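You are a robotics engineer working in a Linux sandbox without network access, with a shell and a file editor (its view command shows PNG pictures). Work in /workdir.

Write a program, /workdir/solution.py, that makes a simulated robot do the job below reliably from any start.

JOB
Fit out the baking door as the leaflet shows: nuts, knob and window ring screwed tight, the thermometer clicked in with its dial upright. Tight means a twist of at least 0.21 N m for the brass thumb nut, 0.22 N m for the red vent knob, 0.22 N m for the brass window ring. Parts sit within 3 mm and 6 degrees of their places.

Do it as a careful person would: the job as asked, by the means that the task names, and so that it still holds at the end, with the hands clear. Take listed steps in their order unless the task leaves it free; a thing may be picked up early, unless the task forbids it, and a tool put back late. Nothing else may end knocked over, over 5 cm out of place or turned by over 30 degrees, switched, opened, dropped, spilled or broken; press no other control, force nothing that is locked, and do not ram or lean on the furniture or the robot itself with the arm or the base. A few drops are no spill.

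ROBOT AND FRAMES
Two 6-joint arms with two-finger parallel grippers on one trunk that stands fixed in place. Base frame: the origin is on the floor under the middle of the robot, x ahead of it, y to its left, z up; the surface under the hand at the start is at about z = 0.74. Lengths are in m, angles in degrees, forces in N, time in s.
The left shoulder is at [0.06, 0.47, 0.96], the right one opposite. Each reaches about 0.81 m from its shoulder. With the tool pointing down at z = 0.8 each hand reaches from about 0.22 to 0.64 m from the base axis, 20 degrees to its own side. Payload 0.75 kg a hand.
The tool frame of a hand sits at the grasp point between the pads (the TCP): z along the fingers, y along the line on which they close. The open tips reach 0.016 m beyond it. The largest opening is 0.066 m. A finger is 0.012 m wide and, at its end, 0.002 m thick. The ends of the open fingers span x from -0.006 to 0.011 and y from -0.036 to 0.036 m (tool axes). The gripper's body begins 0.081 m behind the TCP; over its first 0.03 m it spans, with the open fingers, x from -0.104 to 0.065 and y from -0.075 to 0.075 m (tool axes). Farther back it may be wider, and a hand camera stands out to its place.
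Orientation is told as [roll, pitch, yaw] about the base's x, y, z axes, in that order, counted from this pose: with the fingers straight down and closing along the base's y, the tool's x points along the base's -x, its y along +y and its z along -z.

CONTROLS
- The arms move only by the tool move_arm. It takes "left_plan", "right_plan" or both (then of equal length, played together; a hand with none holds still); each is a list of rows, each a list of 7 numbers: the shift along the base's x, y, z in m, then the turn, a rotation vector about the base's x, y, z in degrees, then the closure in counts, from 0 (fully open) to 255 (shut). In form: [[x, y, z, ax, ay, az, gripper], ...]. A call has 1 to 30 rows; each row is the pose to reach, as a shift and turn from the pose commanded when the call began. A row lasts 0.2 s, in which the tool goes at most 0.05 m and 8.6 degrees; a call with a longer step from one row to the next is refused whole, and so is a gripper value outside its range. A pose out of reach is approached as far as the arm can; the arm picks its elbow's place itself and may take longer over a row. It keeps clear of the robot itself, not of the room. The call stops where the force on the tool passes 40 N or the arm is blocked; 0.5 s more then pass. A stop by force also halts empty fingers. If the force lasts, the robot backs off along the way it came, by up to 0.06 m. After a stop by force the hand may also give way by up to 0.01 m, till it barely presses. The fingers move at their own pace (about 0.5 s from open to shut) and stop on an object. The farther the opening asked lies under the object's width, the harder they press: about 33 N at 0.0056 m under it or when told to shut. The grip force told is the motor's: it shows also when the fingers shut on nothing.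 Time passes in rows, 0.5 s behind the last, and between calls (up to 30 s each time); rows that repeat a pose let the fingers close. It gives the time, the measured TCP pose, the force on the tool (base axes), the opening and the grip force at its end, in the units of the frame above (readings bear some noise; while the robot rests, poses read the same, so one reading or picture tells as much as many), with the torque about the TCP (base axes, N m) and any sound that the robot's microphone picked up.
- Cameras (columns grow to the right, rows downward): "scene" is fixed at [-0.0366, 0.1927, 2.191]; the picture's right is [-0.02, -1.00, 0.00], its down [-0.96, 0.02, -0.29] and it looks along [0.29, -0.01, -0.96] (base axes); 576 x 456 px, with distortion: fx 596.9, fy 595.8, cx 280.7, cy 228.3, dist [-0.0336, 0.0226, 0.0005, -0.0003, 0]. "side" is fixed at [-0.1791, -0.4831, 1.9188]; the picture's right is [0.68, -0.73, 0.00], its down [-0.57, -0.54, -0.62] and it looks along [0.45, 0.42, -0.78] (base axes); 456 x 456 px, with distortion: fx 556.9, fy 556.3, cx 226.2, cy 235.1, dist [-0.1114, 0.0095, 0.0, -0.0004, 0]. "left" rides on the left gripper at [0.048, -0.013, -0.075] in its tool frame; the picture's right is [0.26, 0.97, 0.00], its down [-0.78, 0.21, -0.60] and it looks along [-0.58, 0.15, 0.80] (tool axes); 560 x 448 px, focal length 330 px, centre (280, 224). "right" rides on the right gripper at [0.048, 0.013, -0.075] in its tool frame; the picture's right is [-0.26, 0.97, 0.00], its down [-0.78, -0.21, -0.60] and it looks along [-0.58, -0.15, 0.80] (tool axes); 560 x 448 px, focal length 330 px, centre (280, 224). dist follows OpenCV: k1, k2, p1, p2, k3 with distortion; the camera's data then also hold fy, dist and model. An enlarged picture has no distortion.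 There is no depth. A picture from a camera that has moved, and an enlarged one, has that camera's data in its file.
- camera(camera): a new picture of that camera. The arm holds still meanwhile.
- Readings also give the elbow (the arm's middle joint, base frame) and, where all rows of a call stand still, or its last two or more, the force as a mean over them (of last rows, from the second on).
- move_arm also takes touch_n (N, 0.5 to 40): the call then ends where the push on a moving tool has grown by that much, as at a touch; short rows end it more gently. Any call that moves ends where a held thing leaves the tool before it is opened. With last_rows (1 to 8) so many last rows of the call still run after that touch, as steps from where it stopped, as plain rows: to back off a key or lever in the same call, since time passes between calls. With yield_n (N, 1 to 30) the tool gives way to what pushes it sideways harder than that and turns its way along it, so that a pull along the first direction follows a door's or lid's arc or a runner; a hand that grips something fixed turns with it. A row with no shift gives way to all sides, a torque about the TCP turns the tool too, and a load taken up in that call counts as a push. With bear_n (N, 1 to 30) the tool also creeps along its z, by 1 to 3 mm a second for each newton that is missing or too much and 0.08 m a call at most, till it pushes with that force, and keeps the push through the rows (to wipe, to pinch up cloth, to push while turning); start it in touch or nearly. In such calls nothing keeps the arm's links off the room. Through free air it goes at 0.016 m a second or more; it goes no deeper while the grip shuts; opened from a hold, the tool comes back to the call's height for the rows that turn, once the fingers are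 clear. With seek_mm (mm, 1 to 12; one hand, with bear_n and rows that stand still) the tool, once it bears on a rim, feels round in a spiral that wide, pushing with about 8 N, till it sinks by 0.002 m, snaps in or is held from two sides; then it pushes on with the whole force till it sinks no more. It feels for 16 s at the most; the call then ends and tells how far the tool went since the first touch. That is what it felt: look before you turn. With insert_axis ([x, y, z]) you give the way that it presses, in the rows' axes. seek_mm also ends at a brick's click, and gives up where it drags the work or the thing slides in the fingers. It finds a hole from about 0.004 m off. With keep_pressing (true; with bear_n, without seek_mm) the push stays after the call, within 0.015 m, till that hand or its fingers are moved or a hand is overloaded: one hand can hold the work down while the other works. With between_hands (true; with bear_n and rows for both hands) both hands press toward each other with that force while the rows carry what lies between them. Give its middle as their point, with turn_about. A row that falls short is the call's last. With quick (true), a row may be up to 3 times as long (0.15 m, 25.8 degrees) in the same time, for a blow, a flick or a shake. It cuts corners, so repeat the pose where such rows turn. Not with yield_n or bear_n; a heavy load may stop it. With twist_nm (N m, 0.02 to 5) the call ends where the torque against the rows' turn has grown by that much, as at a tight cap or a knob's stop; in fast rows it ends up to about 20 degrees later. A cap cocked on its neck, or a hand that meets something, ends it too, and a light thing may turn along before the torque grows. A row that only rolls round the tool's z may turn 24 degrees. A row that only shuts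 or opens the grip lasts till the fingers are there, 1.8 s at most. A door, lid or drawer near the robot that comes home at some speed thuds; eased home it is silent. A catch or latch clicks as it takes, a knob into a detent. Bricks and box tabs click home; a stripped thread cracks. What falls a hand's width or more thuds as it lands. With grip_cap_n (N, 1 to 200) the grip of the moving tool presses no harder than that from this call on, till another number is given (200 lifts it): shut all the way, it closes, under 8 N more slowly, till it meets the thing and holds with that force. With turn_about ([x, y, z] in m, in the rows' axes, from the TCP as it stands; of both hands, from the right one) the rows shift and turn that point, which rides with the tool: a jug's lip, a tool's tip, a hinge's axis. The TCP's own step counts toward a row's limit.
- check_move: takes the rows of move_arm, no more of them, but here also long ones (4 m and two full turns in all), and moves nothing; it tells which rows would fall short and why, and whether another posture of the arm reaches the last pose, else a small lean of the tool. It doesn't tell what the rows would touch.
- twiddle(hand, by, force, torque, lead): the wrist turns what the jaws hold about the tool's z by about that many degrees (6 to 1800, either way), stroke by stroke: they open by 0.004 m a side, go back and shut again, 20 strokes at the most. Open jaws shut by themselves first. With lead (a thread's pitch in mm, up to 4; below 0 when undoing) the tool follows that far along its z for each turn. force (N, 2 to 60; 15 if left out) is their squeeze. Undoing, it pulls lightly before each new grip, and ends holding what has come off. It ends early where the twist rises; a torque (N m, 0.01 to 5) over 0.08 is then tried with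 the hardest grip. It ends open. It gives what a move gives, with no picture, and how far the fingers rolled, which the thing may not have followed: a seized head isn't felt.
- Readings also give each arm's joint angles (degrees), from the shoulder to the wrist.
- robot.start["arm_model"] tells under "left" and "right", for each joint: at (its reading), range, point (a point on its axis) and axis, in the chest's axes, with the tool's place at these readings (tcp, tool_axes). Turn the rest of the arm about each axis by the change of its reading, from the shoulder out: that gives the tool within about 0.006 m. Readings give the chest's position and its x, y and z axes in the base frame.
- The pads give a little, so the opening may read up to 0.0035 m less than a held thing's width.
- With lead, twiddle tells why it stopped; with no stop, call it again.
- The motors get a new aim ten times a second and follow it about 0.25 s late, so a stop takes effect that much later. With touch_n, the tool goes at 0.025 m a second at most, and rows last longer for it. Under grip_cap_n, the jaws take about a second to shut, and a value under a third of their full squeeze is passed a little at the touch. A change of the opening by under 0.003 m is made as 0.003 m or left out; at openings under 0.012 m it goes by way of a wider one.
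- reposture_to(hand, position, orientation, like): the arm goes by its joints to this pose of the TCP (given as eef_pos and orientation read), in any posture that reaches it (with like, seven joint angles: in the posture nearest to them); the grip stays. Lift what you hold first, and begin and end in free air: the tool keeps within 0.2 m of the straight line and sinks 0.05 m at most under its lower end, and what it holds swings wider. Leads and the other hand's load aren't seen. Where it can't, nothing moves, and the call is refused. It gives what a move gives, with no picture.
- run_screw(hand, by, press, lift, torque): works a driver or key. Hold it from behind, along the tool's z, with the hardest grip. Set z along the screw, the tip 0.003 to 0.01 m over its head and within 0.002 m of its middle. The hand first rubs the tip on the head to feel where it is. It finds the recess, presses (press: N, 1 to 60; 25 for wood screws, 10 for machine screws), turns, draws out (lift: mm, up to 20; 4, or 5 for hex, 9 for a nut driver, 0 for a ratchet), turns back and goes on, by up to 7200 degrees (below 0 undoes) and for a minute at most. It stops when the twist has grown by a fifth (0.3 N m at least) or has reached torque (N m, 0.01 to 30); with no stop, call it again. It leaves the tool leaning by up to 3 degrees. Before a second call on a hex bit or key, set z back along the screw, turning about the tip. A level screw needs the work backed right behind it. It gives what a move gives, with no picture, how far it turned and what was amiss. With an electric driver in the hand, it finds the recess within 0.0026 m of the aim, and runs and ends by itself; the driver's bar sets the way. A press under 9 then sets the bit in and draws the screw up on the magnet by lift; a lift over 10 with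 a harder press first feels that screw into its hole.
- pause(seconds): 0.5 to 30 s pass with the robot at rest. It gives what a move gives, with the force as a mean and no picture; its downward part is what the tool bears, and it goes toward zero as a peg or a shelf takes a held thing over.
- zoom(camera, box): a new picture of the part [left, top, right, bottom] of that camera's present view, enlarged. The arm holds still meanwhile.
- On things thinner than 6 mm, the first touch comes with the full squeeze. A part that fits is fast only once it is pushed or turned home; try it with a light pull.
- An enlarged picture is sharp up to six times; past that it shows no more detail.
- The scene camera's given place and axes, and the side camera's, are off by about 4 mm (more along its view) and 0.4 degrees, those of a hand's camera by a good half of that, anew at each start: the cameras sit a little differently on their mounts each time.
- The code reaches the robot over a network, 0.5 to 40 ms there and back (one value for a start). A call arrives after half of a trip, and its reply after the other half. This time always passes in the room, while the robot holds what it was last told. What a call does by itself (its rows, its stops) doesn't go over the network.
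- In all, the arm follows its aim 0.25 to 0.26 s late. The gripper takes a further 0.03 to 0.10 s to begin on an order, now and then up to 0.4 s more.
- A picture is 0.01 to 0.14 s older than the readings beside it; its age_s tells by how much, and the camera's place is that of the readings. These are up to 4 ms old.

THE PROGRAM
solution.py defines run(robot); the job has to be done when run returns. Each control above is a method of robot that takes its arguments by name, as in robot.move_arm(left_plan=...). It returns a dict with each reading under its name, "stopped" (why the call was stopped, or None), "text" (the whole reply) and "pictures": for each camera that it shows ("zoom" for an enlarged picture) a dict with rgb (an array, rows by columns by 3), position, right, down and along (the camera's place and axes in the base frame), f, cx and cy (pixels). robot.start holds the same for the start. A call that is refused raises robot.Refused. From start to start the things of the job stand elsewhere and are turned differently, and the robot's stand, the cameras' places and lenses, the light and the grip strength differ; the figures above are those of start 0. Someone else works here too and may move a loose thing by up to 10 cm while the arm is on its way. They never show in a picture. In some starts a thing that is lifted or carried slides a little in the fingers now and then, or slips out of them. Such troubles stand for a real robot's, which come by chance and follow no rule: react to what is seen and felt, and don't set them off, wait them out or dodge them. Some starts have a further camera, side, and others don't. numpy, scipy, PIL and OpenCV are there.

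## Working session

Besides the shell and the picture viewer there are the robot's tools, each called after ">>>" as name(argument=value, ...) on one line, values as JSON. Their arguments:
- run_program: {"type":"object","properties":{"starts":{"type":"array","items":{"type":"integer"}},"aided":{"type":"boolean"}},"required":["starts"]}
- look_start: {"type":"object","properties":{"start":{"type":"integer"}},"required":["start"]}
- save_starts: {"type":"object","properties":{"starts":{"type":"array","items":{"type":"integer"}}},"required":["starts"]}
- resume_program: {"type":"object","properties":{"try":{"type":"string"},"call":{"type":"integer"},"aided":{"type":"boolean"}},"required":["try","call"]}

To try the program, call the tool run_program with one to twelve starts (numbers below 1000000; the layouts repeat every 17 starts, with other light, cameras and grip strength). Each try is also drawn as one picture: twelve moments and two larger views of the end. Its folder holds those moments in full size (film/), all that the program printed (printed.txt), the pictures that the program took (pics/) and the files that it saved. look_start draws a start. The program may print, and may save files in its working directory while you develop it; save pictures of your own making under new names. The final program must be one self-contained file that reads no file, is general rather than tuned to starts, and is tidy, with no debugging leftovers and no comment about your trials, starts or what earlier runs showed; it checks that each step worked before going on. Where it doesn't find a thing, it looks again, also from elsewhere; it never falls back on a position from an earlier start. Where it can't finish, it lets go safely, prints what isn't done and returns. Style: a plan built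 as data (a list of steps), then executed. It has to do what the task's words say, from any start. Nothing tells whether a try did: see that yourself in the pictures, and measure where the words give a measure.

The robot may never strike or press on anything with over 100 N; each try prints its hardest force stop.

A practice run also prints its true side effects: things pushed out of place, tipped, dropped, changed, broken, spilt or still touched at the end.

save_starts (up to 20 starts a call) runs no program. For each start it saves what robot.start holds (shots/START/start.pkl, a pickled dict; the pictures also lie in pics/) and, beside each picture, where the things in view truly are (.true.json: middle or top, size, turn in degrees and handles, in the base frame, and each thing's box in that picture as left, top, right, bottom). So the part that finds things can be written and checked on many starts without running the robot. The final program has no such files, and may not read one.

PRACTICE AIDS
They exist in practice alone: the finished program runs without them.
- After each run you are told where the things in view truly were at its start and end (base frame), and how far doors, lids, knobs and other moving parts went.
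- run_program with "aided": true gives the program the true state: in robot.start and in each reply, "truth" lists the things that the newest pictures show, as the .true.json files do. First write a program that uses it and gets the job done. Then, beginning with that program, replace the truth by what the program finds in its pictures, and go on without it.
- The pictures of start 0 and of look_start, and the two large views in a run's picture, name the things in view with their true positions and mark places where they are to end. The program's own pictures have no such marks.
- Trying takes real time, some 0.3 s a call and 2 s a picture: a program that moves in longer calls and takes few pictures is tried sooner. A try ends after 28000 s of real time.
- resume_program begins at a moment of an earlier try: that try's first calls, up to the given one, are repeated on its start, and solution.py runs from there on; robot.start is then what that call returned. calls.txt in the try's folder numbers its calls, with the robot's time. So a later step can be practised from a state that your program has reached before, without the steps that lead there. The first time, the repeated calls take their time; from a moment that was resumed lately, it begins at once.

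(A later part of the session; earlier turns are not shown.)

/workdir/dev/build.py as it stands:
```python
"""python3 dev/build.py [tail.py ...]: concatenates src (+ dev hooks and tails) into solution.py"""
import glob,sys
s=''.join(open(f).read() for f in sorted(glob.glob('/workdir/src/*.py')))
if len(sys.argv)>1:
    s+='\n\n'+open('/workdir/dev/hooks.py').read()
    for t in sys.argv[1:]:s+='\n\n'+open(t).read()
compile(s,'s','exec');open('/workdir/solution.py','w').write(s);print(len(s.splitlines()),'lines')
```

```bash
cd /workdir; grep -E 'PERCHED|TROUBLE|put_back|Traceback' runs/026_*/dev.txt | sed 's/array//g; s/  */ /g; s/runs.026_start//; s/.dev.txt//' | sed 's/target.* T / T /' | cut -c1-200 | head -90
```

```text
4028:[231 364] PERCHED False thumb nut seen [-0.37 0.49 7.97] tilt 0.1 before True  T [(([-15., 75., 105.]), -61.0, 0), (([ -7., 254., 8.]), 56.0, 0)]
4028:[289 432] PERCHED False thumb nut seen [-0.03 0.28 8.43] tilt 0.2 before True  T [(([-15., 75., 105.]), -60.0, 0), (([-15., -75., 105.]), 14.0, 0)]
4028:[322 484] PERCHED False vent knob seen [-0.35 0.44 8. ] tilt 0.8 before True  T [(([-100., 0., 84.]), -108.0, 0)]
58:[176 310] PERCHED False thumb nut seen [-0.27 0.29 8.7 ] tilt 0.3 before True  T [(([-15., 75., 105.]), -164.0, 0), (([149., 422., 8.]), -24.0, 0)]
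58:[209 352] PERCHED True thumb nut seen [ 3.38 -4.12 10.73] tilt 22.0 before True  T [(([-15., 75., 105.]), -164.0, 0), (([-10., -82., 108.]), -108.0, 22)]
58:[213 354] TROUBLE the thumb nut has turned in the fingers ['fit', 'fetch', 'put', 'home_for']
58:[213 354] put_back
58:[266 425] PERCHED False thumb nut seen [-0.03 0.17 8.31] tilt 0.3 before True  T [(([-15., 75., 105.]), -164.0, 0), (([-15., -75., 105.]), -135.0, 0)]
58:[306 482] PERCHED True vent knob seen [-0.5 0.75 8.12] tilt 32.6 before True  T [(([-98., 5., 83.]), 137.0, 33)]
58:[310 484] TROUBLE the vent knob has turned in the fingers ['fit', 'fetch', 'put', 'home_for']
58:[310 484] put_back
58:[368 554] PERCHED False vent knob seen [-0.36 -0.3 8.5 ] tilt 0.2 before True  T [(([-100., 0., 84.]), 169.0, 0)]
68:[159 272] PERCHED False thumb nut seen [-0.31 0.42 8.35] tilt 0.3 before True  T [(([-121., 246., 8.]), 132.0, 0), (([-15., 75., 105.]), 41.0, 0)]
68:[201 321] PERCHED True thumb nut seen [ 3.37 -3.73 12.29] tilt 17.9 before True  T [(([-10., -81., 108.]), 74.0, 18), (([-15., 75., 105.]), 41.0, 0)]
68:[217 339] PERCHED False thumb nut seen [-0.2 0.47 8.38] tilt 0.2 before True  T [(([-15., -75., 105.]), 74.0, 0), (([-15., 75., 105.]), 41.0, 0)]
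68:[264 406] PERCHED False vent knob seen [0.73 0.8 7.72] tilt 0.5 before True  T [(([-100., 0., 84.]), 93.0, 0)]
69:[218 363] PERCHED False thumb nut seen [-0.09 0.02 8.16] tilt 0.0 before True  T [(([-15., 75., 105.]), 165.0, 0), (([ 0., 332., 8.]), 132.0, 0)]
69:[248 400] PERCHED True thumb nut seen [ 4.04 -2.87 13.83] tilt 18.0 before True  T [(([-15., 75., 105.]), 166.0, 0), (([ -9., -80., 110.]), 92.0, 18)]
69:[264 419] PERCHED False thumb nut seen [-0.24 0.26 8.32] tilt 0.1 before True  T [(([-15., 75., 105.]), 166.0, 0), (([-15., -75., 105.]), 92.0, 0)]
69:[298 474] PERCHED False vent knob seen [0.48 0.36 7.85] tilt 0.5 before True  T [(([-100., 0., 84.]), 48.0, 0)]
70:[168 290] PERCHED False thumb nut seen [-0.15 0.18 8.56] tilt 0.3 before True  T [(([ 24., 445., 8.]), 54.0, 0), (([-15., 75., 105.]), 49.0, 0)]
70:[209 342] PERCHED False thumb nut seen [-0.4 0.74 8.19] tilt 0.2 before True  T [(([-15., -75., 105.]), 74.0, 0), (([-15., 75., 105.]), 49.0, 0)]
70:[238 387] PERCHED False vent knob seen [0.24 1.11 8. ] tilt 0.8 before True  T [(([-100., 0., 84.]), 170.0, 0)]
72:[187 306] PERCHED False thumb nut seen [-0.08 0.17 8.43] tilt 0.4 before True  T [(([-15., 75., 105.]), -142.0, 0), (([-160., 471., 8.]), 145.0, 0)]
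72:[213 340] PERCHED True thumb nut seen [ 3.87 0.82 11.52] tilt 27.2 before True  T [(([-15., 75., 105.]), -143.0, 0), (([ -8., -71., 108.]), 177.0, 27)]
72:[246 380] PERCHED False thumb nut seen [-0.33 -0.41 8.53] tilt 0.1 before True  T [(([-15., 75., 105.]), -143.0, 0), (([-15., -75., 105.]), -180.0, 0)]
72:[292 444] PERCHED False vent knob seen [ 0.2 -0.41 8.16] tilt 0.8 before True  T [(([-100., 0., 84.]), -87.0, 0)]
77:[171 297] PERCHED True thumb nut seen [ 1.15 -1.34 11.25] tilt 27.6 before True  T [(([-130., 320., 8.]), -165.0, 0), (([-11., 71., 107.]), -148.0, 27)]
77:[198 328] TROUBLE the thumb nut has turned in the fingers ['fit', 'fetch', 'put', 'home_for']
77:[198 328] put_back
77:[261 416] PERCHED False thumb nut seen [-0.49 -0.19 8.42] tilt 0.1 before True  T [(([-15., 75., 105.]), -45.0, 0), (([-137., 274., 8.]), 165.0, 0)]
77:[309 485] PERCHED True thumb nut seen [ 1.7 -1.94 11.34] tilt 18.0 before True  T [(([-15., 75., 105.]), -45.0, 0), (([-12., -79., 108.]), -90.0, 18)]
77:[326 505] PERCHED False thumb nut seen [-0.22 0.24 8.07] tilt 0.2 before True  T [(([-15., 75., 105.]), -45.0, 0), (([-15., -75., 105.]), -88.0, 0)]
77:[356 551] PERCHED True vent knob seen [2.6 6.32 9.31] tilt 17.2 before True  T [(([-98., 8., 87.]), -83.0, 18)]
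77:[372 569] PERCHED True vent knob seen [ 0.92 0.9 10.12] tilt 9.4 before True  T [(([-99., 2., 86.]), -85.0, 10)]
77:[376 571] TROUBLE the vent knob has turned in the fingers ['fit', 'fetch', 'put', 'home_for']
77:[376 571] put_back
77:[431 644] PERCHED False vent knob seen [-0.2 0.1 8.13] tilt 0.5 before True  T [(([-100., 0., 84.]), -119.0, 0)]
78:[194 369] PERCHED True thumb nut seen [ 3.23 -2.52 11.62] tilt 19.1 before True  T [(([-10., 70., 108.]), -149.0, 19), (([205., 22., 8.]), -48.0, 0)]
78:[228 409] PERCHED False thumb nut seen [-0.42 0.1 8.41] tilt 0.1 before True  T [(([-15., 75., 105.]), -150.0, 0), (([205., 22., 8.]), -48.0, 0)]
78:[257 446] PERCHED False thumb nut seen [-0.36 0.69 8.32] tilt 0.4 before True  T [(([-15., 75., 105.]), -150.0, 0), (([-15., -75., 105.]), -98.0, 0)]
78:[316 526] PERCHED False vent knob seen [1.03 0.09 7.69] tilt 0.4 before True  T [(([-100., 0., 84.]), -17.0, 0)]
80:[122 232] TROUBLE the fingers did not close on the handle bar ['fit', 'fetch', 'take', 'pinch']
80:[227 363] PERCHED False thumb nut seen [-0.17 0.42 8.4 ] tilt 0.1 before True  T [(([-15., 75., 105.]), 60.0, 0), (([-140., 222., 8.]), 88.0, 0)]
80:[270 420] PERCHED False thumb nut seen [-0.58 0.7 8.6 ] tilt 0.3 before True  T [(([-15., 75., 105.]), 60.0, 0), (([-15., -75., 105.]), 165.0, 0)]
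80:[334 507] PERCHED False vent knob seen [ 0.15 -0.08 7.86] tilt 0.6 before True  T [(([-100., 0., 84.]), -142.0, 0)]
82:[187 302] PERCHED False thumb nut seen [-0.51 0.19 8.23] tilt 0.4 before True  T [(([-44., 232., 8.]), -158.0, 0), (([-15., 75., 105.]), 166.0, 0)]
82:[233 360] PERCHED False thumb nut seen [-1.01 0.33 8.7 ] tilt 0.4 before True  T [(([-15., -75., 105.]), -151.0, 0), (([-15., 75., 105.]), 166.0, 0)]
82:[304 464] PERCHED False vent knob seen [0.47 0.02 7.71] tilt 0.2 before True  T [(([-100., 0., 84.]), 53.0, 0)]
83:[163 274] PERCHED True thumb nut seen [-0.27 0.28 8.88] tilt 34.3 before True  T [(([-12., 72., 105.]), -93.0, 34), (([180., 388., 8.]), -152.0, 0)]
83:[178 292] PERCHED True thumb nut seen [ 3.25 -3.17 12.13] tilt 0.6 before True  T [(([-13., 71., 110.]), -89.0, 1), (([180., 388., 8.]), -152.0, 0)]
83:[190 303] PERCHED False thumb nut seen [0.69 0.64 7.83] tilt 0.2 before True  T [(([-15., 75., 105.]), -89.0, 0), (([180., 388., 8.]), -152.0, 0)]
83:[253 382] PERCHED False thumb nut seen [-0.44 0.45 8.29] tilt 0.2 before True  T [(([-15., 75., 105.]), -90.0, 0), (([-15., -75., 105.]), 165.0, 0)]
83:[279 423] PERCHED False vent knob seen [-0.75 -0.67 9.92] tilt 1.2 before True  T [(([-101., 0., 86.]), 158.0, 1)]
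96:[169 286] PERCHED False thumb nut seen [-0.5 0.19 8.25] tilt 0.3 before True  T [(([ 26., 291., 8.]), -132.0, 0), (([-15., 75., 105.]), 45.0, 0)]
96:[200 325] PERCHED True thumb nut seen [-0.97 0.86 7.34] tilt 21.0 before True  T [(([-13., -76., 104.]), -180.0, 21), (([-15., 75., 105.]), 45.0, 0)]
96:[217 346] PERCHED False thumb nut seen [-0.95 0.57 8.55] tilt 0.3 before True  T [(([-15., -75., 105.]), 179.0, 0), (([-15., 75., 105.]), 45.0, 0)]
96:[252 397] PERCHED True vent knob seen [ 3.51 5.78 11.26] tilt 21.2 before True  T [(([-95., 9., 87.]), 24.0, 21)]
96:[256 400] TROUBLE the vent knob has turned in the fingers ['fit', 'fetch', 'put', 'home_for']
96:[256 400] put_back
96:[316 475] PERCHED False vent knob seen [-0.05 -0.12 8.02] tilt 0.3 before True  T [(([-100., 0., 84.]), 25.0, 0)]
```

```bash
cd /workdir; python3 dev/build.py && python3 -c "import solution; print('ok')"; awk 'length>120' solution.py | wc -l; diff /tmp/solution_023.py solution.py; grep -n -E 'truth|open\(|pickle|start [0-9]|run [0-9]' solution.py; python3 -m pyflakes solution.py 2>&1 | head
```

```text
2127 lines
ok
0
7a8
> from contextlib import suppress
1413,1414c1414,1416
< def convincing(match):
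<     return match.share > 0.45 and match.count > 25
---
> def convincing(match, kind):
>     """Whether a fit can be trusted; the bar's long edges alone would fit it anywhere along its length."""
>     return match.share > (0.74 if kind is BAR else 0.45) and match.count > 25
1443c1445
<     if not convincing(match) or pose.tipped and match.share < GOOD_FIT:
---
>     if not convincing(match, kind) or pose.tipped and match.share < GOOD_FIT:
1456,1457c1458,1459
<         waist = hold.apply(kind.pinch * MM * UP)
<         guesses = [tool @ hold.turned_about(waist, rot_y(turn)) for turn in range(-24, 25, 4)]
---
>         waist, most = hold.apply(kind.pinch * MM * UP), 48 if kind in (NUT, KNOB) else 24
>         guesses = [tool @ hold.turned_about(waist, rot_y(turn)) for turn in range(-most, most + 1, 4)]
1461c1463
<     return tool.inverse() @ pose if convincing(match) else None
---
>     return tool.inverse() @ pose if convincing(match, kind) else None
1792c1794
<         if not convincing(match):
---
>         if not convincing(match, fitting.kind):
1842a1845,1872
>     def sight_load(self):
>         """See how the load sits in the fingers now; gives whether it is made out."""
>         load, arm, kind = self.load, self.load.arm, self.load.part.kind
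>         if not holding(arm, load.grasp):
>             raise Trouble(f"the {kind.name} has slipped")
>         hold = sight_held(arm, kind, load.hold)
>         load.hold = hold or load.hold
>         load.part.pose = arm.tool @ load.hold
>         return hold is not None
> 
>     def home_for(self, target):
>         """The pose of the hand at which the load, as it is held now, sits at the target."""
>         load, home = self.load, target @ self.load.hold.inverse()
>         if norm(home.offset_from(load.grasp.tool(target))[3:]) > 12:
>             if load.arm.chain.leeway(home) < 0 or self.room(load.part).crowding(home, load.grasp.opening) == np.inf:
>                 raise Trouble(f"the {load.part.kind.name} has turned in the fingers")
>         return home
> 
>     def perched(self, target, entry, seen_before):
>         """Whether a nut or knob that feels seated has only tipped or slid in the fingers on the end of its stud."""
>         if self.load.part.kind not in (NUT, KNOB):
>             return False
>         self.load.arm.relax()
>         if not self.sight_load():
>             return seen_before
>         pose = self.load.part.pose
>         return pose.tilt > 8 or norm((pose.p - target.p)[:2]) > 3.5 * MM or (pose.p - target.p)[2] > entry - 2 * MM
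> 
1846c1876
<         hover(arm, self.room(load.part), (target @ load.hold.inverse()).raised(entry), 0.02, load.points)
---
>         hover(arm, self.room(load.part), self.home_for(target).raised(entry), 0.02, load.points)
1848,1851c1878
<             if not holding(arm, load.grasp):
<                 raise Trouble(f"the {kind.name} has slipped")
<             load.hold = sight_held(arm, kind, load.hold) or load.hold
<             load.part.pose = arm.tool @ load.hold
---
>             seen = self.sight_load()
1854c1881
<             home, tip = target @ load.hold.inverse(), load.hold.p
---
>             home, tip = self.home_for(target), load.hold.p
1857c1884
<             if height < max(rest, entry / 3, entry - 16 * MM) or not entry:
---
>             if not entry or height < max(rest, entry / 3, entry - 16 * MM) and not self.perched(target, entry, seen):
1918c1945
<             elif len(poses) < 2 and felt < fitting.rest * MM:
---
>             elif len(poses) < 2 and -3 * MM < felt < fitting.rest * MM:
1999c2026
<         """Take the load back to where it came from, or failing that set it down where the hand is."""
---
>         """Take the load back to where it came from, or failing that set it down near there as it is held."""
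2004a2032,2033
>                 with suppress(Trouble, self.robot.Refused):
>                     hover(load.arm, self.room(load.part), load.grasp.tool(load.origin), HOVER, load.points)
861:    def open(self, opening):
1486:    arm.open(0)
1511:    arm.open(opening)
1560:        self.arm.open(self.grasp.opening)
python3.13: No module named pyflakes
```

```bash
cd /workdir; cp solution.py /tmp/solution_027.py; md5sum solution.py
```

```text
6ab306dce730eed0830c4e4fde9d3dfa  solution.py
```

>>> run_program(starts=[6000,6001,6003,6005,6006,6008,6010,6012,6013,6015])

```text
start 6000: the program ran to its end; ended at 1638 s after 992 calls; force stops 0; side effects: none; picture: runs/027_start6000/film.png
truly, at the start (base frame, m): long ceramic spacer middle [0.37, 0.57, 0.758], turned -92.0 degrees; long ceramic spacer middle [0.468, 0.443, 0.758], turned 4.0 degrees; wooden handle bar middle [0.593, 0.426, 0.751], turned -82.0 degrees; steel vent disc middle [0.314, -0.18, 0.749], turned 23.0 degrees; short brass collar middle [0.249, -0.312, 0.748], turned 14.0 degrees; round sight glass middle [0.424, -0.169, 0.746], turned -158.0 degrees; stepped ceramic bush middle [0.454, -0.236, 0.754], turned 75.0 degrees; brass thumb nut middle [0.46, 0.37, 0.748], turned -39.0 degrees; brass thumb nut middle [0.388, 0.344, 0.748], turned 56.0 degrees; red vent knob middle [0.616, -0.237, 0.75], turned -154.0 degrees; brass window ring middle [0.415, -0.356, 0.752], turned -125.0 degrees; oven thermometer middle [0.364, 0.413, 0.767], turned -9.0 degrees; baking door middle [0.395, 0.09, 0.791], turned -90.0 degrees
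truly, at the end (base frame, m): long ceramic spacer middle [0.38, 0.165, 0.79], turned -150.0 degrees; long ceramic spacer middle [0.38, 0.015, 0.79], turned -55.0 degrees; wooden handle bar middle [0.38, 0.089, 0.819], turned -90.0 degrees; steel vent disc middle [0.295, 0.091, 0.781], turned 91.0 degrees; short brass collar middle [0.295, 0.091, 0.798], turned -103.0 degrees; round sight glass middle [0.475, 0.025, 0.79], turned -91.0 degrees; stepped ceramic bush middle [0.475, 0.155, 0.774], turned 134.0 degrees; brass thumb nut middle [0.38, 0.165, 0.838], turned -100.0 degrees; brass thumb nut middle [0.38, 0.015, 0.838], turned 64.0 degrees; red vent knob middle [0.295, 0.09, 0.816], turned -135.0 degrees; brass window ring middle [0.475, 0.025, 0.789], turned 55.0 degrees; oven thermometer middle [0.475, 0.155, 0.777], turned -89.0 degrees
fit window ring: the right arm stopped in row 6 (right hand): the held thing left the tool; the commanded pose is now the measured one
The window ring is tight at 0.51 N m.
The left thumb nut is tight at 0.47 N m.
The right thumb nut is tight at 0.45 N m.
The vent knob is tight at 0.44 N m.
The door is fitted out.

start 6001: the program ran to its end; ended at 1441 s after 870 calls; force stops 0; side effects: none; picture: runs/027_start6001/film.png
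truly, at the start (base frame, m): long ceramic spacer middle [0.608, 0.334, 0.758], turned 108.0 degrees; long ceramic spacer middle [0.339, 0.422, 0.758], turned -89.0 degrees; wooden handle bar middle [0.468, 0.562, 0.751], turned -90.0 degrees; steel vent disc middle [0.297, -0.085, 0.749], turned -71.0 degrees; short brass collar middle [0.409, -0.129, 0.748], turned -66.0 degrees; round sight glass middle [0.608, 0.2, 0.746], turned 107.0 degrees; stepped ceramic bush middle [0.367, -0.202, 0.754], turned -124.0 degrees; brass thumb nut middle [0.274, 0.436, 0.748], turned 132.0 degrees; brass thumb nut middle [0.563, 0.534, 0.748], turned 62.0 degrees; red vent knob middle [0.586, -0.221, 0.75], turned 122.0 degrees; brass window ring middle [0.438, -0.053, 0.752], turned 103.0 degrees; oven thermometer middle [0.332, 0.56, 0.756], turned 158.0 degrees; baking door middle [0.395, 0.19, 0.791], turned -90.0 degrees
truly, at the end (base frame, m): long ceramic spacer middle [0.38, 0.115, 0.79], turned 109.0 degrees; long ceramic spacer middle [0.381, 0.265, 0.79], turned -105.0 degrees; wooden handle bar middle [0.381, 0.19, 0.819], turned 90.0 degrees; steel vent disc middle [0.294, 0.19, 0.781], turned 90.0 degrees; short brass collar middle [0.295, 0.191, 0.798], turned 70.0 degrees; round sight glass middle [0.475, 0.126, 0.79], turned 67.0 degrees; stepped ceramic bush middle [0.475, 0.255, 0.774], turned -63.0 degrees; brass thumb nut middle [0.38, 0.115, 0.838], turned 149.0 degrees; brass thumb nut middle [0.38, 0.265, 0.838], turned 25.0 degrees; red vent knob middle [0.295, 0.19, 0.816], turned 96.0 degrees; brass window ring middle [0.475, 0.125, 0.789], turned 127.0 degrees; oven thermometer middle [0.475, 0.255, 0.777], turned -90.0 degrees; red sealing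 ring middle [0.35, -0.88, 0.755], turned -90.0 degrees
The window ring is tight at 0.56 N m.
The left thumb nut is tight at 0.35 N m.
The right thumb nut is tight at 0.46 N m.
The vent knob is tight at 0.49 N m.
The door is fitted out.

start 6003: the program ran to its end; ended at 1603 s after 913 calls; force stops 0; side effects: none; picture: runs/027_start6003/film.png
truly, at the start (base frame, m): long ceramic spacer middle [0.238, 0.305, 0.758], turned -58.0 degrees; long ceramic spacer middle [0.272, 0.477, 0.758], turned 20.0 degrees; wooden handle bar middle [0.532, 0.283, 0.751], turned 13.0 degrees; steel vent disc middle [0.326, -0.281, 0.749], turned 71.0 degrees; short brass collar middle [0.474, -0.384, 0.748], turned 152.0 degrees; round sight glass middle [0.579, -0.417, 0.746], turned 169.0 degrees; stepped ceramic bush middle [0.367, -0.414, 0.754], turned 152.0 degrees; brass thumb nut middle [0.419, 0.485, 0.748], turned 54.0 degrees; brass thumb nut middle [0.374, 0.294, 0.748], turned 63.0 degrees; red vent knob middle [0.616, -0.114, 0.75], turned 154.0 degrees; brass window ring middle [0.455, -0.218, 0.752], turned 83.0 degrees; oven thermometer middle [0.453, 0.382, 0.767], turned -139.0 degrees; baking door middle [0.395, 0.04, 0.791], turned -90.0 degrees
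truly, at the end (base frame, m): long ceramic spacer middle [0.381, -0.035, 0.79], turned 63.0 degrees; long ceramic spacer middle [0.38, 0.116, 0.79], turned -26.0 degrees; wooden handle bar middle [0.38, 0.041, 0.819], turned -90.0 degrees; steel vent disc middle [0.295, 0.04, 0.781], turned 90.0 degrees; short brass collar middle [0.295, 0.041, 0.798], turned -148.0 degrees; round sight glass middle [0.475, -0.025, 0.79], turned -103.0 degrees; stepped ceramic bush middle [0.475, 0.105, 0.774], turned -163.0 degrees; brass thumb nut middle [0.38, 0.115, 0.838], turned -5.0 degrees; brass thumb nut middle [0.38, -0.035, 0.838], turned 23.0 degrees; red vent knob middle [0.295, 0.04, 0.816], turned 140.0 degrees; brass window ring middle [0.475, -0.025, 0.789], turned 92.0 degrees; oven thermometer middle [0.475, 0.105, 0.777], turned -89.0 degrees; red sealing ring middle [0.35, -1.03, 0.755], turned -90.0 degrees
The window ring is tight at 0.54 N m.
The left thumb nut is tight at 0.48 N m.
The right thumb nut is tight at 0.48 N m.
The vent knob is tight at 0.42 N m.
The door is fitted out.

start 6005: the program ran to its end; ended at 1568 s after 912 calls; force stops 0; side effects: none; picture: runs/027_start6005/film.png
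truly, at the start (base frame, m): long ceramic spacer middle [0.264, 0.317, 0.758], turned 8.0 degrees; long ceramic spacer middle [0.381, 0.543, 0.758], turned -41.0 degrees; wooden handle bar middle [0.56, 0.434, 0.751], turned -8.0 degrees; steel vent disc middle [0.436, -0.198, 0.749], turned 84.0 degrees; short brass collar middle [0.622, -0.01, 0.748], turned 140.0 degrees; round sight glass middle [0.602, -0.163, 0.746], turned 109.0 degrees; stepped ceramic bush middle [0.412, -0.311, 0.754], turned 137.0 degrees; brass thumb nut middle [0.6, 0.364, 0.748], turned -139.0 degrees; brass thumb nut middle [0.235, 0.561, 0.748], turned 145.0 degrees; red vent knob middle [0.646, -0.306, 0.75], turned -147.0 degrees; brass window ring middle [0.607, 0.069, 0.752], turned -87.0 degrees; oven thermometer middle [0.451, 0.343, 0.767], turned -65.0 degrees
truly, at the end (base frame, m): long ceramic spacer middle [0.38, 0.015, 0.79], turned -52.0 degrees; long ceramic spacer middle [0.38, 0.165, 0.79], turned -131.0 degrees; wooden handle bar middle [0.38, 0.091, 0.819], turned -90.0 degrees; steel vent disc middle [0.295, 0.091, 0.781], turned 90.0 degrees; short brass collar middle [0.295, 0.09, 0.798], turned -144.0 degrees; round sight glass middle [0.475, 0.025, 0.79], turned 159.0 degrees; stepped ceramic bush middle [0.474, 0.156, 0.774], turned 179.0 degrees; brass thumb nut middle [0.38, 0.165, 0.838], turned -152.0 degrees; brass thumb nut middle [0.379, 0.015, 0.838], turned -36.0 degrees; red vent knob middle [0.295, 0.09, 0.816], turned -113.0 degrees; brass window ring middle [0.474, 0.025, 0.789], turned -141.0 degrees; oven thermometer middle [0.475, 0.155, 0.777], turned -91.0 degrees
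The window ring is tight at 0.63 N m.
The left thumb nut is tight at 0.45 N m.
The right thumb nut is tight at 0.41 N m.
The vent knob is tight at 0.39 N m.
The door is fitted out.

start 6006: the program ran to its end; ended at 1585 s after 932 calls; force stops 0; side effects: none; picture: runs/027_start6006/film.png
truly, at the start (base frame, m): long ceramic spacer middle [0.578, 0.36, 0.758], turned -153.0 degrees; long ceramic spacer middle [0.379, 0.36, 0.758], turned 69.0 degrees; wooden handle bar middle [0.484, 0.448, 0.751], turned 84.0 degrees; steel vent disc middle [0.277, -0.38, 0.749], turned 85.0 degrees; short brass collar middle [0.534, -0.159, 0.748], turned 113.0 degrees; round sight glass middle [0.585, -0.191, 0.746], turned 171.0 degrees; stepped ceramic bush middle [0.344, -0.249, 0.754], turned -3.0 degrees; brass thumb nut middle [0.25, 0.497, 0.748], turned -144.0 degrees; brass thumb nut middle [0.561, 0.471, 0.748], turned 7.0 degrees; red vent knob middle [0.272, -0.204, 0.75], turned -17.0 degrees; brass window ring middle [0.595, -0.329, 0.752], turned 63.0 degrees; oven thermometer middle [0.395, 0.623, 0.767], turned 89.0 degrees; baking door middle [0.395, 0.09, 0.791], turned -90.0 degrees
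truly, at the end (base frame, m): long ceramic spacer middle [0.381, 0.014, 0.79], turned 163.0 degrees; long ceramic spacer middle [0.381, 0.164, 0.79], turned 37.0 degrees; wooden handle bar middle [0.38, 0.09, 0.819], turned -91.0 degrees; steel vent disc middle [0.295, 0.09, 0.781], turned 0.0 degrees; short brass collar middle [0.296, 0.09, 0.798], turned 153.0 degrees; round sight glass middle [0.476, 0.025, 0.79], turned -147.0 degrees; stepped ceramic bush middle [0.476, 0.154, 0.774], turned 42.0 degrees; brass thumb nut middle [0.38, 0.015, 0.838], turned 39.0 degrees; brass thumb nut middle [0.381, 0.165, 0.838], turned -99.0 degrees; red vent knob middle [0.295, 0.09, 0.816], turned -135.0 degrees; brass window ring middle [0.475, 0.025, 0.789], turned 145.0 degrees; oven thermometer middle [0.476, 0.155, 0.777], turned -90.0 degrees; red sealing ring middle [0.35, -0.98, 0.755], turned -90.0 degrees
The window ring is tight at 0.50 N m.
The left thumb nut is tight at 0.43 N m.
fit right thumb nut: the left arm stopped in row 7 (left hand): the held thing left the tool; the commanded pose is now the measured one
The right thumb nut is tight at 0.46 N m.
The vent knob is tight at 0.46 N m.
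The door is fitted out.

start 6008: the program ran to its end; ended at 1762 s after 982 calls; force stops 0; side effects: none; picture: runs/027_start6008/film.png
truly, at the start (base frame, m): long ceramic spacer middle [0.247, 0.277, 0.758], turned 31.0 degrees; long ceramic spacer middle [0.393, 0.249, 0.758], turned -92.0 degrees; wooden handle bar middle [0.602, 0.335, 0.751], turned 168.0 degrees; steel vent disc middle [0.6, -0.323, 0.749], turned -100.0 degrees; short brass collar middle [0.23, -0.478, 0.748], turned -135.0 degrees; round sight glass middle [0.471, -0.308, 0.746], turned -123.0 degrees; stepped ceramic bush middle [0.62, -0.142, 0.754], turned 80.0 degrees; brass thumb nut middle [0.297, 0.239, 0.748], turned -164.0 degrees; brass thumb nut middle [0.544, 0.412, 0.748], turned -24.0 degrees; red vent knob middle [0.463, -0.469, 0.75], turned 68.0 degrees; brass window ring middle [0.375, -0.265, 0.752], turned 172.0 degrees; oven thermometer middle [0.382, 0.319, 0.767], turned 96.0 degrees; baking door middle [0.395, -0.01, 0.791], turned -90.0 degrees
truly, at the end (base frame, m): long ceramic spacer middle [0.38, -0.086, 0.79], turned 135.0 degrees; long ceramic spacer middle [0.381, 0.065, 0.79], turned -107.0 degrees; wooden handle bar middle [0.38, -0.01, 0.819], turned 90.0 degrees; steel vent disc middle [0.295, -0.01, 0.781], turned -90.0 degrees; short brass collar middle [0.296, -0.01, 0.798], turned -15.0 degrees; round sight glass middle [0.475, -0.076, 0.79], turned -84.0 degrees; stepped ceramic bush middle [0.476, 0.055, 0.774], turned 180.0 degrees; brass thumb nut middle [0.38, -0.085, 0.838], turned 32.0 degrees; brass thumb nut middle [0.38, 0.065, 0.838], turned -77.0 degrees; red vent knob middle [0.295, -0.01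, 0.816], turned 62.0 degrees; brass window ring middle [0.475, -0.075, 0.789], turned 179.0 degrees; oven thermometer middle [0.475, 0.055, 0.777], turned -90.0 degrees; red sealing ring middle [0.35, -1.08, 0.755], turned -90.0 degrees
fit bush: the fingers did not close on the bush
fit bush: the fingers did not get round the bush
The window ring is tight at 0.53 N m.
The left thumb nut is tight at 0.39 N m.
The right thumb nut is tight at 0.48 N m.
The vent knob is tight at 0.42 N m.
The door is fitted out.

start 6010: the program ran to its end; ended at 1750 s after 1014 calls; force stops 0; side effects: none; picture: runs/027_start6010/film.png
truly, at the start (base frame, m): long ceramic spacer middle [0.329, 0.343, 0.758], turned 154.0 degrees; long ceramic spacer middle [0.55, 0.341, 0.758], turned 158.0 degrees; wooden handle bar middle [0.635, 0.438, 0.751], turned -101.0 degrees; steel vent disc middle [0.355, -0.197, 0.749], turned 29.0 degrees; short brass collar middle [0.585, -0.207, 0.748], turned -59.0 degrees; round sight glass middle [0.39, -0.337, 0.746], turned -176.0 degrees; stepped ceramic bush middle [0.594, -0.399, 0.754], turned -18.0 degrees; brass thumb nut middle [0.265, 0.41, 0.748], turned -165.0 degrees; brass thumb nut middle [0.263, 0.356, 0.748], turned 158.0 degrees; red vent knob middle [0.601, -0.342, 0.75], turned -112.0 degrees; brass window ring middle [0.507, -0.176, 0.752], turned -147.0 degrees; oven thermometer middle [0.412, 0.352, 0.767], turned 70.0 degrees; baking door middle [0.395, 0.09, 0.791], turned -90.0 degrees
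truly, at the end (base frame, m): long ceramic spacer middle [0.38, 0.014, 0.79], turned 124.0 degrees; long ceramic spacer middle [0.38, 0.164, 0.79], turned 124.0 degrees; wooden handle bar middle [0.38, 0.09, 0.819], turned 90.0 degrees; steel vent disc middle [0.295, 0.09, 0.781], turned 90.0 degrees; short brass collar middle [0.295, 0.09, 0.798], turned -14.0 degrees; round sight glass middle [0.475, 0.024, 0.79], turned 123.0 degrees; stepped ceramic bush middle [0.475, 0.155, 0.774], turned 72.0 degrees; brass thumb nut middle [0.38, 0.015, 0.838], turned -108.0 degrees; brass thumb nut middle [0.38, 0.165, 0.838], turned 107.0 degrees; red vent knob middle [0.295, 0.09, 0.816], turned -76.0 degrees; brass window ring middle [0.475, 0.025, 0.789], turned -81.0 degrees; oven thermometer middle [0.475, 0.155, 0.777], turned -91.0 degrees; red sealing ring middle [0.35, -0.98, 0.755], turned -90.0 degrees
The window ring is tight at 0.55 N m.
fit left thumb nut: the left arm stopped in row 7 (left hand): the held thing left the tool; the commanded pose is now the measured one
The left thumb nut is tight at 0.44 N m.
fit right thumb nut: the left arm stopped in row 5 (left hand): the held thing left the tool; the commanded pose is now the measured one
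The right thumb nut is tight at 0.41 N m.
The vent knob is tight at 0.40 N m.
The door is fitted out.

start 6012: the program ran to its end; ended at 1922 s after 1163 calls; force stops 0; side effects: none; picture: runs/027_start6012/film.png
truly, at the start (base frame, m): long ceramic spacer middle [0.59, 0.315, 0.758], turned 167.0 degrees; long ceramic spacer middle [0.39, 0.555, 0.758], turned -75.0 degrees; wooden handle bar middle [0.652, 0.467, 0.751], turned -44.0 degrees; steel vent disc middle [0.499, -0.379, 0.749], turned 4.0 degrees; short brass collar middle [0.332, -0.236, 0.748], turned -123.0 degrees; round sight glass middle [0.444, -0.151, 0.746], turned -131.0 degrees; stepped ceramic bush middle [0.661, -0.16, 0.754], turned 170.0 degrees; brass thumb nut middle [0.521, 0.381, 0.748], turned -132.0 degrees; brass thumb nut middle [0.397, 0.38, 0.748], turned 59.0 degrees; red vent knob middle [0.553, -0.165, 0.75], turned -2.0 degrees; brass window ring middle [0.615, -0.405, 0.752], turned -112.0 degrees; oven thermometer middle [0.46, 0.485, 0.778], turned -90.0 degrees; baking door middle [0.495, 0.09, 0.791], turned -90.0 degrees
truly, at the end (base frame, m): long ceramic spacer middle [0.479, 0.015, 0.79], turned 136.0 degrees; long ceramic spacer middle [0.481, 0.165, 0.79], turned -120.0 degrees; wooden handle bar middle [0.48, 0.091, 0.819], turned -89.0 degrees; steel vent disc middle [0.395, 0.09, 0.781], turned 0.0 degrees; short brass collar middle [0.395, 0.091, 0.798], turned -18.0 degrees; round sight glass middle [0.574, 0.025, 0.79], turned -137.0 degrees; stepped ceramic bush middle [0.575, 0.155, 0.774], turned 155.0 degrees; brass thumb nut middle [0.48, 0.015, 0.838], turned 135.0 degrees; brass thumb nut middle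 [0.48, 0.165, 0.838], turned 32.0 degrees; red vent knob middle [0.395, 0.09, 0.816], turned 5.0 degrees; brass window ring middle [0.575, 0.025, 0.789], turned -169.0 degrees; oven thermometer middle [0.575, 0.155, 0.777], turned -91.0 degrees; red sealing ring middle [0.45, -0.98, 0.755], turned -90.0 degrees
The window ring is tight at 0.50 N m.
The left thumb nut is tight at 0.42 N m.
fit right thumb nut: the fingers did not close on the thumb nut
The right thumb nut is tight at 0.47 N m.
The vent knob is tight at 0.49 N m.
The door is fitted out.

start 6013: the program ran to its end; ended at 1581 s after 885 calls; force stops 0; side effects: none; picture: runs/027_start6013/film.png
truly, at the start (base frame, m): long ceramic spacer middle [0.524, 0.333, 0.758], turned 46.0 degrees; long ceramic spacer middle [0.287, 0.603, 0.758], turned 157.0 degrees; wooden handle bar middle [0.466, 0.419, 0.751], turned 93.0 degrees; steel vent disc middle [0.296, -0.225, 0.749], turned -79.0 degrees; short brass collar middle [0.573, -0.159, 0.748], turned -29.0 degrees; round sight glass middle [0.249, -0.358, 0.746], turned -89.0 degrees; stepped ceramic bush middle [0.41, -0.37, 0.754], turned 56.0 degrees; brass thumb nut middle [0.351, 0.322, 0.748], turned 66.0 degrees; brass thumb nut middle [0.255, 0.312, 0.748], turned 88.0 degrees; red vent knob middle [0.467, -0.269, 0.75], turned 175.0 degrees; brass window ring middle [0.657, -0.092, 0.752], turned -59.0 degrees; oven thermometer middle [0.395, 0.511, 0.756], turned -48.0 degrees; baking door middle [0.395, 0.09, 0.791], turned -90.0 degrees
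truly, at the end (base frame, m): long ceramic spacer middle [0.38, 0.165, 0.79], turned 17.0 degrees; long ceramic spacer middle [0.38, 0.014, 0.79], turned 83.0 degrees; wooden handle bar middle [0.381, 0.089, 0.819], turned 90.0 degrees; steel vent disc middle [0.295, 0.09, 0.781], turned -180.0 degrees; short brass collar middle [0.295, 0.09, 0.798], turned 22.0 degrees; round sight glass middle [0.475, 0.024, 0.79], turned -156.0 degrees; stepped ceramic bush middle [0.475, 0.155, 0.774], turned 131.0 degrees; brass thumb nut middle [0.38, 0.165, 0.838], turned 51.0 degrees; brass thumb nut middle [0.38, 0.015, 0.838], turned 153.0 degrees; red vent knob middle [0.295, 0.09, 0.816], turned -149.0 degrees; brass window ring middle [0.475, 0.025, 0.789], turned -16.0 degrees; oven thermometer middle [0.475, 0.155, 0.777], turned -90.0 degrees; red sealing ring middle [0.35, -0.98, 0.755], turned -90.0 degrees
The window ring is tight at 0.58 N m.
The left thumb nut is tight at 0.41 N m.
The right thumb nut is tight at 0.38 N m.
The vent knob is tight at 0.48 N m.
The door is fitted out.

start 6015: the program ran to its end; ended at 1791 s after 986 calls; force stops 0; side effects: none; picture: runs/027_start6015/film.png
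truly, at the start (base frame, m): long ceramic spacer middle [0.278, 0.382, 0.758], turned 81.0 degrees; long ceramic spacer middle [0.423, 0.642, 0.758], turned -66.0 degrees; wooden handle bar middle [0.583, 0.405, 0.751], turned -11.0 degrees; steel vent disc middle [0.349, -0.122, 0.749], turned -83.0 degrees; short brass collar middle [0.482, -0.092, 0.748], turned 63.0 degrees; round sight glass middle [0.626, -0.248, 0.746], turned 134.0 degrees; stepped ceramic bush middle [0.46, -0.349, 0.754], turned -40.0 degrees; brass thumb nut middle [0.401, 0.372, 0.748], turned -158.0 degrees; brass thumb nut middle [0.419, 0.44, 0.748], turned -164.0 degrees; red vent knob middle [0.471, -0.217, 0.75], turned 116.0 degrees; brass window ring middle [0.588, -0.105, 0.752], turned -79.0 degrees; oven thermometer middle [0.34, 0.45, 0.767], turned 99.0 degrees; baking door middle [0.445, 0.14, 0.791], turned -90.0 degrees
truly, at the end (base frame, m): long ceramic spacer middle [0.43, 0.065, 0.79], turned 51.0 degrees; long ceramic spacer middle [0.431, 0.214, 0.79], turned -127.0 degrees; wooden handle bar middle [0.431, 0.14, 0.819], turned -90.0 degrees; steel vent disc middle [0.345, 0.14, 0.781], turned -1.0 degrees; short brass collar middle [0.345, 0.14, 0.798], turned 45.0 degrees; round sight glass middle [0.525, 0.075, 0.79], turned 180.0 degrees; stepped ceramic bush middle [0.525, 0.205, 0.774], turned 34.0 degrees; brass thumb nut middle [0.43, 0.065, 0.838], turned 134.0 degrees; brass thumb nut middle [0.43, 0.215, 0.838], turned 152.0 degrees; red vent knob middle [0.345, 0.14, 0.816], turned 50.0 degrees; brass window ring middle [0.525, 0.075, 0.789], turned -40.0 degrees; oven thermometer middle [0.525, 0.205, 0.777], turned -90.0 degrees; red sealing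 ring middle [0.4, -0.93, 0.755], turned -90.0 degrees
The window ring is tight at 0.56 N m.
The left thumb nut is tight at 0.45 N m.
The right thumb nut is tight at 0.39 N m.
The vent knob is tight at 0.44 N m.
The door is fitted out.
```

```bash
cd /workdir; md5sum solution.py /tmp/solution_027.py; cat dev/ev.py | head -60; ls runs/027_start6000 runs/027_start6000/film; grep -c -i -E 'thud|crack' runs/027_*/calls.txt
```

```text
6ab306dce730eed0830c4e4fde9d3dfa  solution.py
6ab306dce730eed0830c4e4fde9d3dfa  /tmp/solution_027.py
import glob,re,sys
for f in sorted(glob.glob('runs/%s_*/dev.txt'%sys.argv[1])):
    out=[];step=None
    for l in open(f):
        b=l.split('] ',1)[-1].strip()
        if b.startswith('====='): step=b[6:].split(' real')[0];out.append([step.replace('fit ','').replace(' 0',''),[]])
        elif not out: continue
        elif b.startswith('take'): m=re.match(r'take (.*?) (left|right) (\S+) (\S+) (\S+) .*tilt (\d+)',b);out[-1][1].append(m[2][0]+m[4]+('t'+m[6] if int(m[6])>20 else ''))
        elif b.startswith('lowered'): out[-1][1].append('L%.0f'%float(b.split()[1]))
        elif b.startswith('seated') and step.startswith('fit'): out[-1][1].append('h%.0f'%float(b.split()[-1]) if 'True' in b else 'h?')
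        elif b.startswith('look_again'): out[-1][1].append('AGAIN')
        elif b.startswith('search'): out[-1][1].append('SEARCH')
        elif b.startswith('TROUBLE'): out[-1][1].append('!!'+b[8:50])
        elif 'heard' in b: out[-1][1].append(re.search(r"heard: ([^']*)",b)[1])
        elif b.startswith('locate sight_loose') and float(re.search(r'share (\S+)',b)[1])<.6: out[-1][1].append('sh'+re.search(r'share (\S+)',b)[1])
        elif b.startswith('door') and ('False' in b or max(abs(float(x)) for x in re.findall(r'-?\d+\.\d*',b)[:3])>2) and 'calib' not in step: out[-1][1].append('DOOR'+b.split()[2][0]+'%.0f'%max(abs(float(x)) for x in re.findall(r'-?\d+\.\d*',b)[:3]))
    print(f.split('/')[1][9:],'; '.join(s.split()[-1]+' '+' '.join(e) for s,e in out if e))
runs/027_start6000:
calls.txt
film
film.png
pics
printed.txt
solution.py

runs/027_start6000/film:
00_0s.png
01_52s.png
02_115s.png
03_165s.png
04_262s.png
05_371s.png
06_579s.png
07_797s.png
08_983s.png
09_1151s.png
10_1416s.png
11_1638s.png
runs/027_start6000/calls.txt:0
runs/027_start6001/calls.txt:0
runs/027_start6003/calls.txt:0
runs/027_start6005/calls.txt:0
runs/027_start6006/calls.txt:0
runs/027_start6008/calls.txt:0
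runs/027_start6010/calls.txt:0
runs/027_start6012/calls.txt:0
runs/027_start6013/calls.txt:0
runs/027_start6015/calls.txt:0
```

View /workdir/runs/027_start6000/film.png

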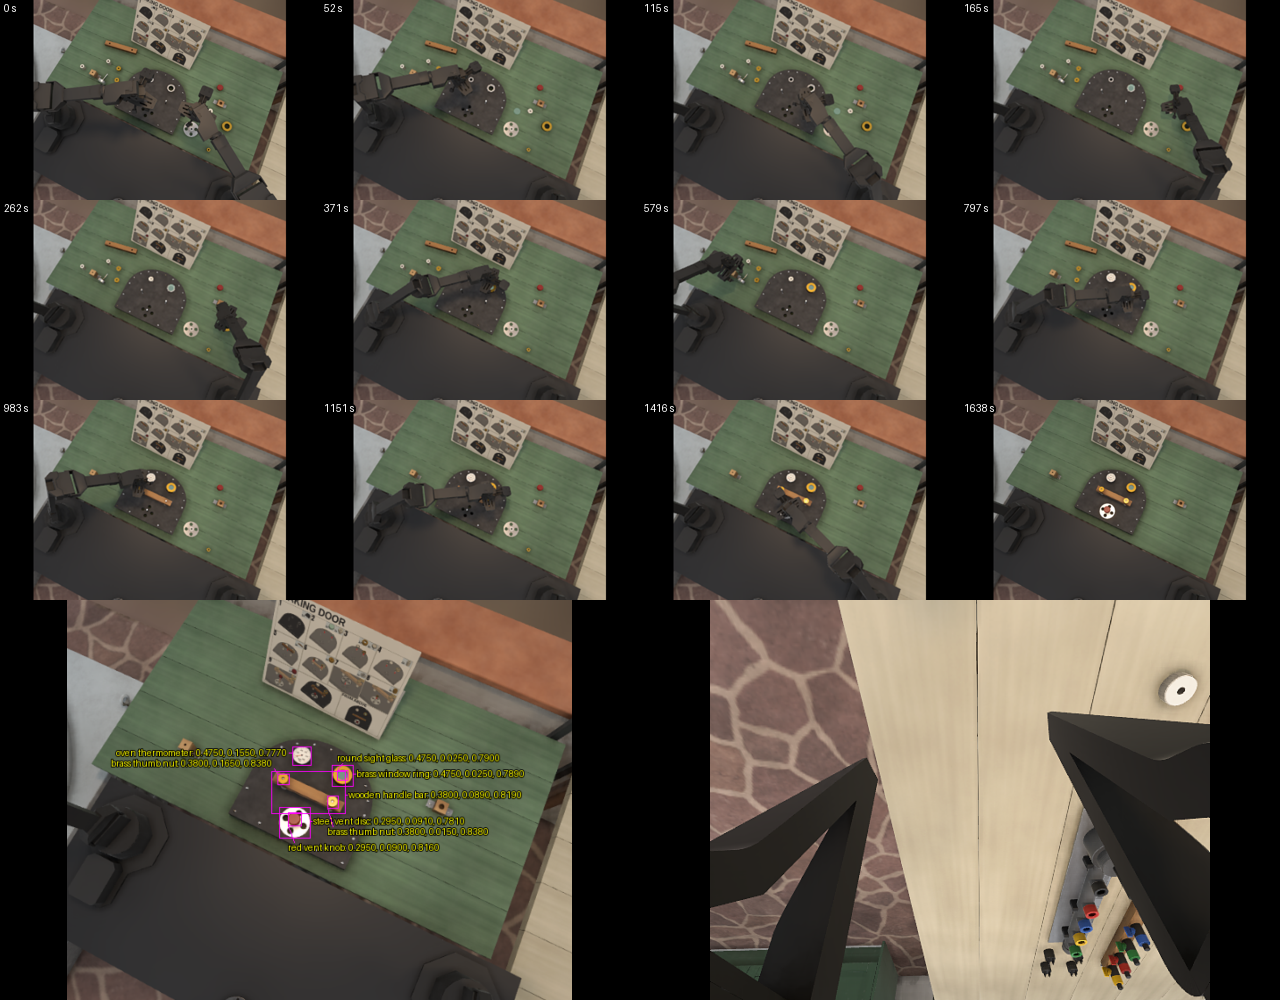

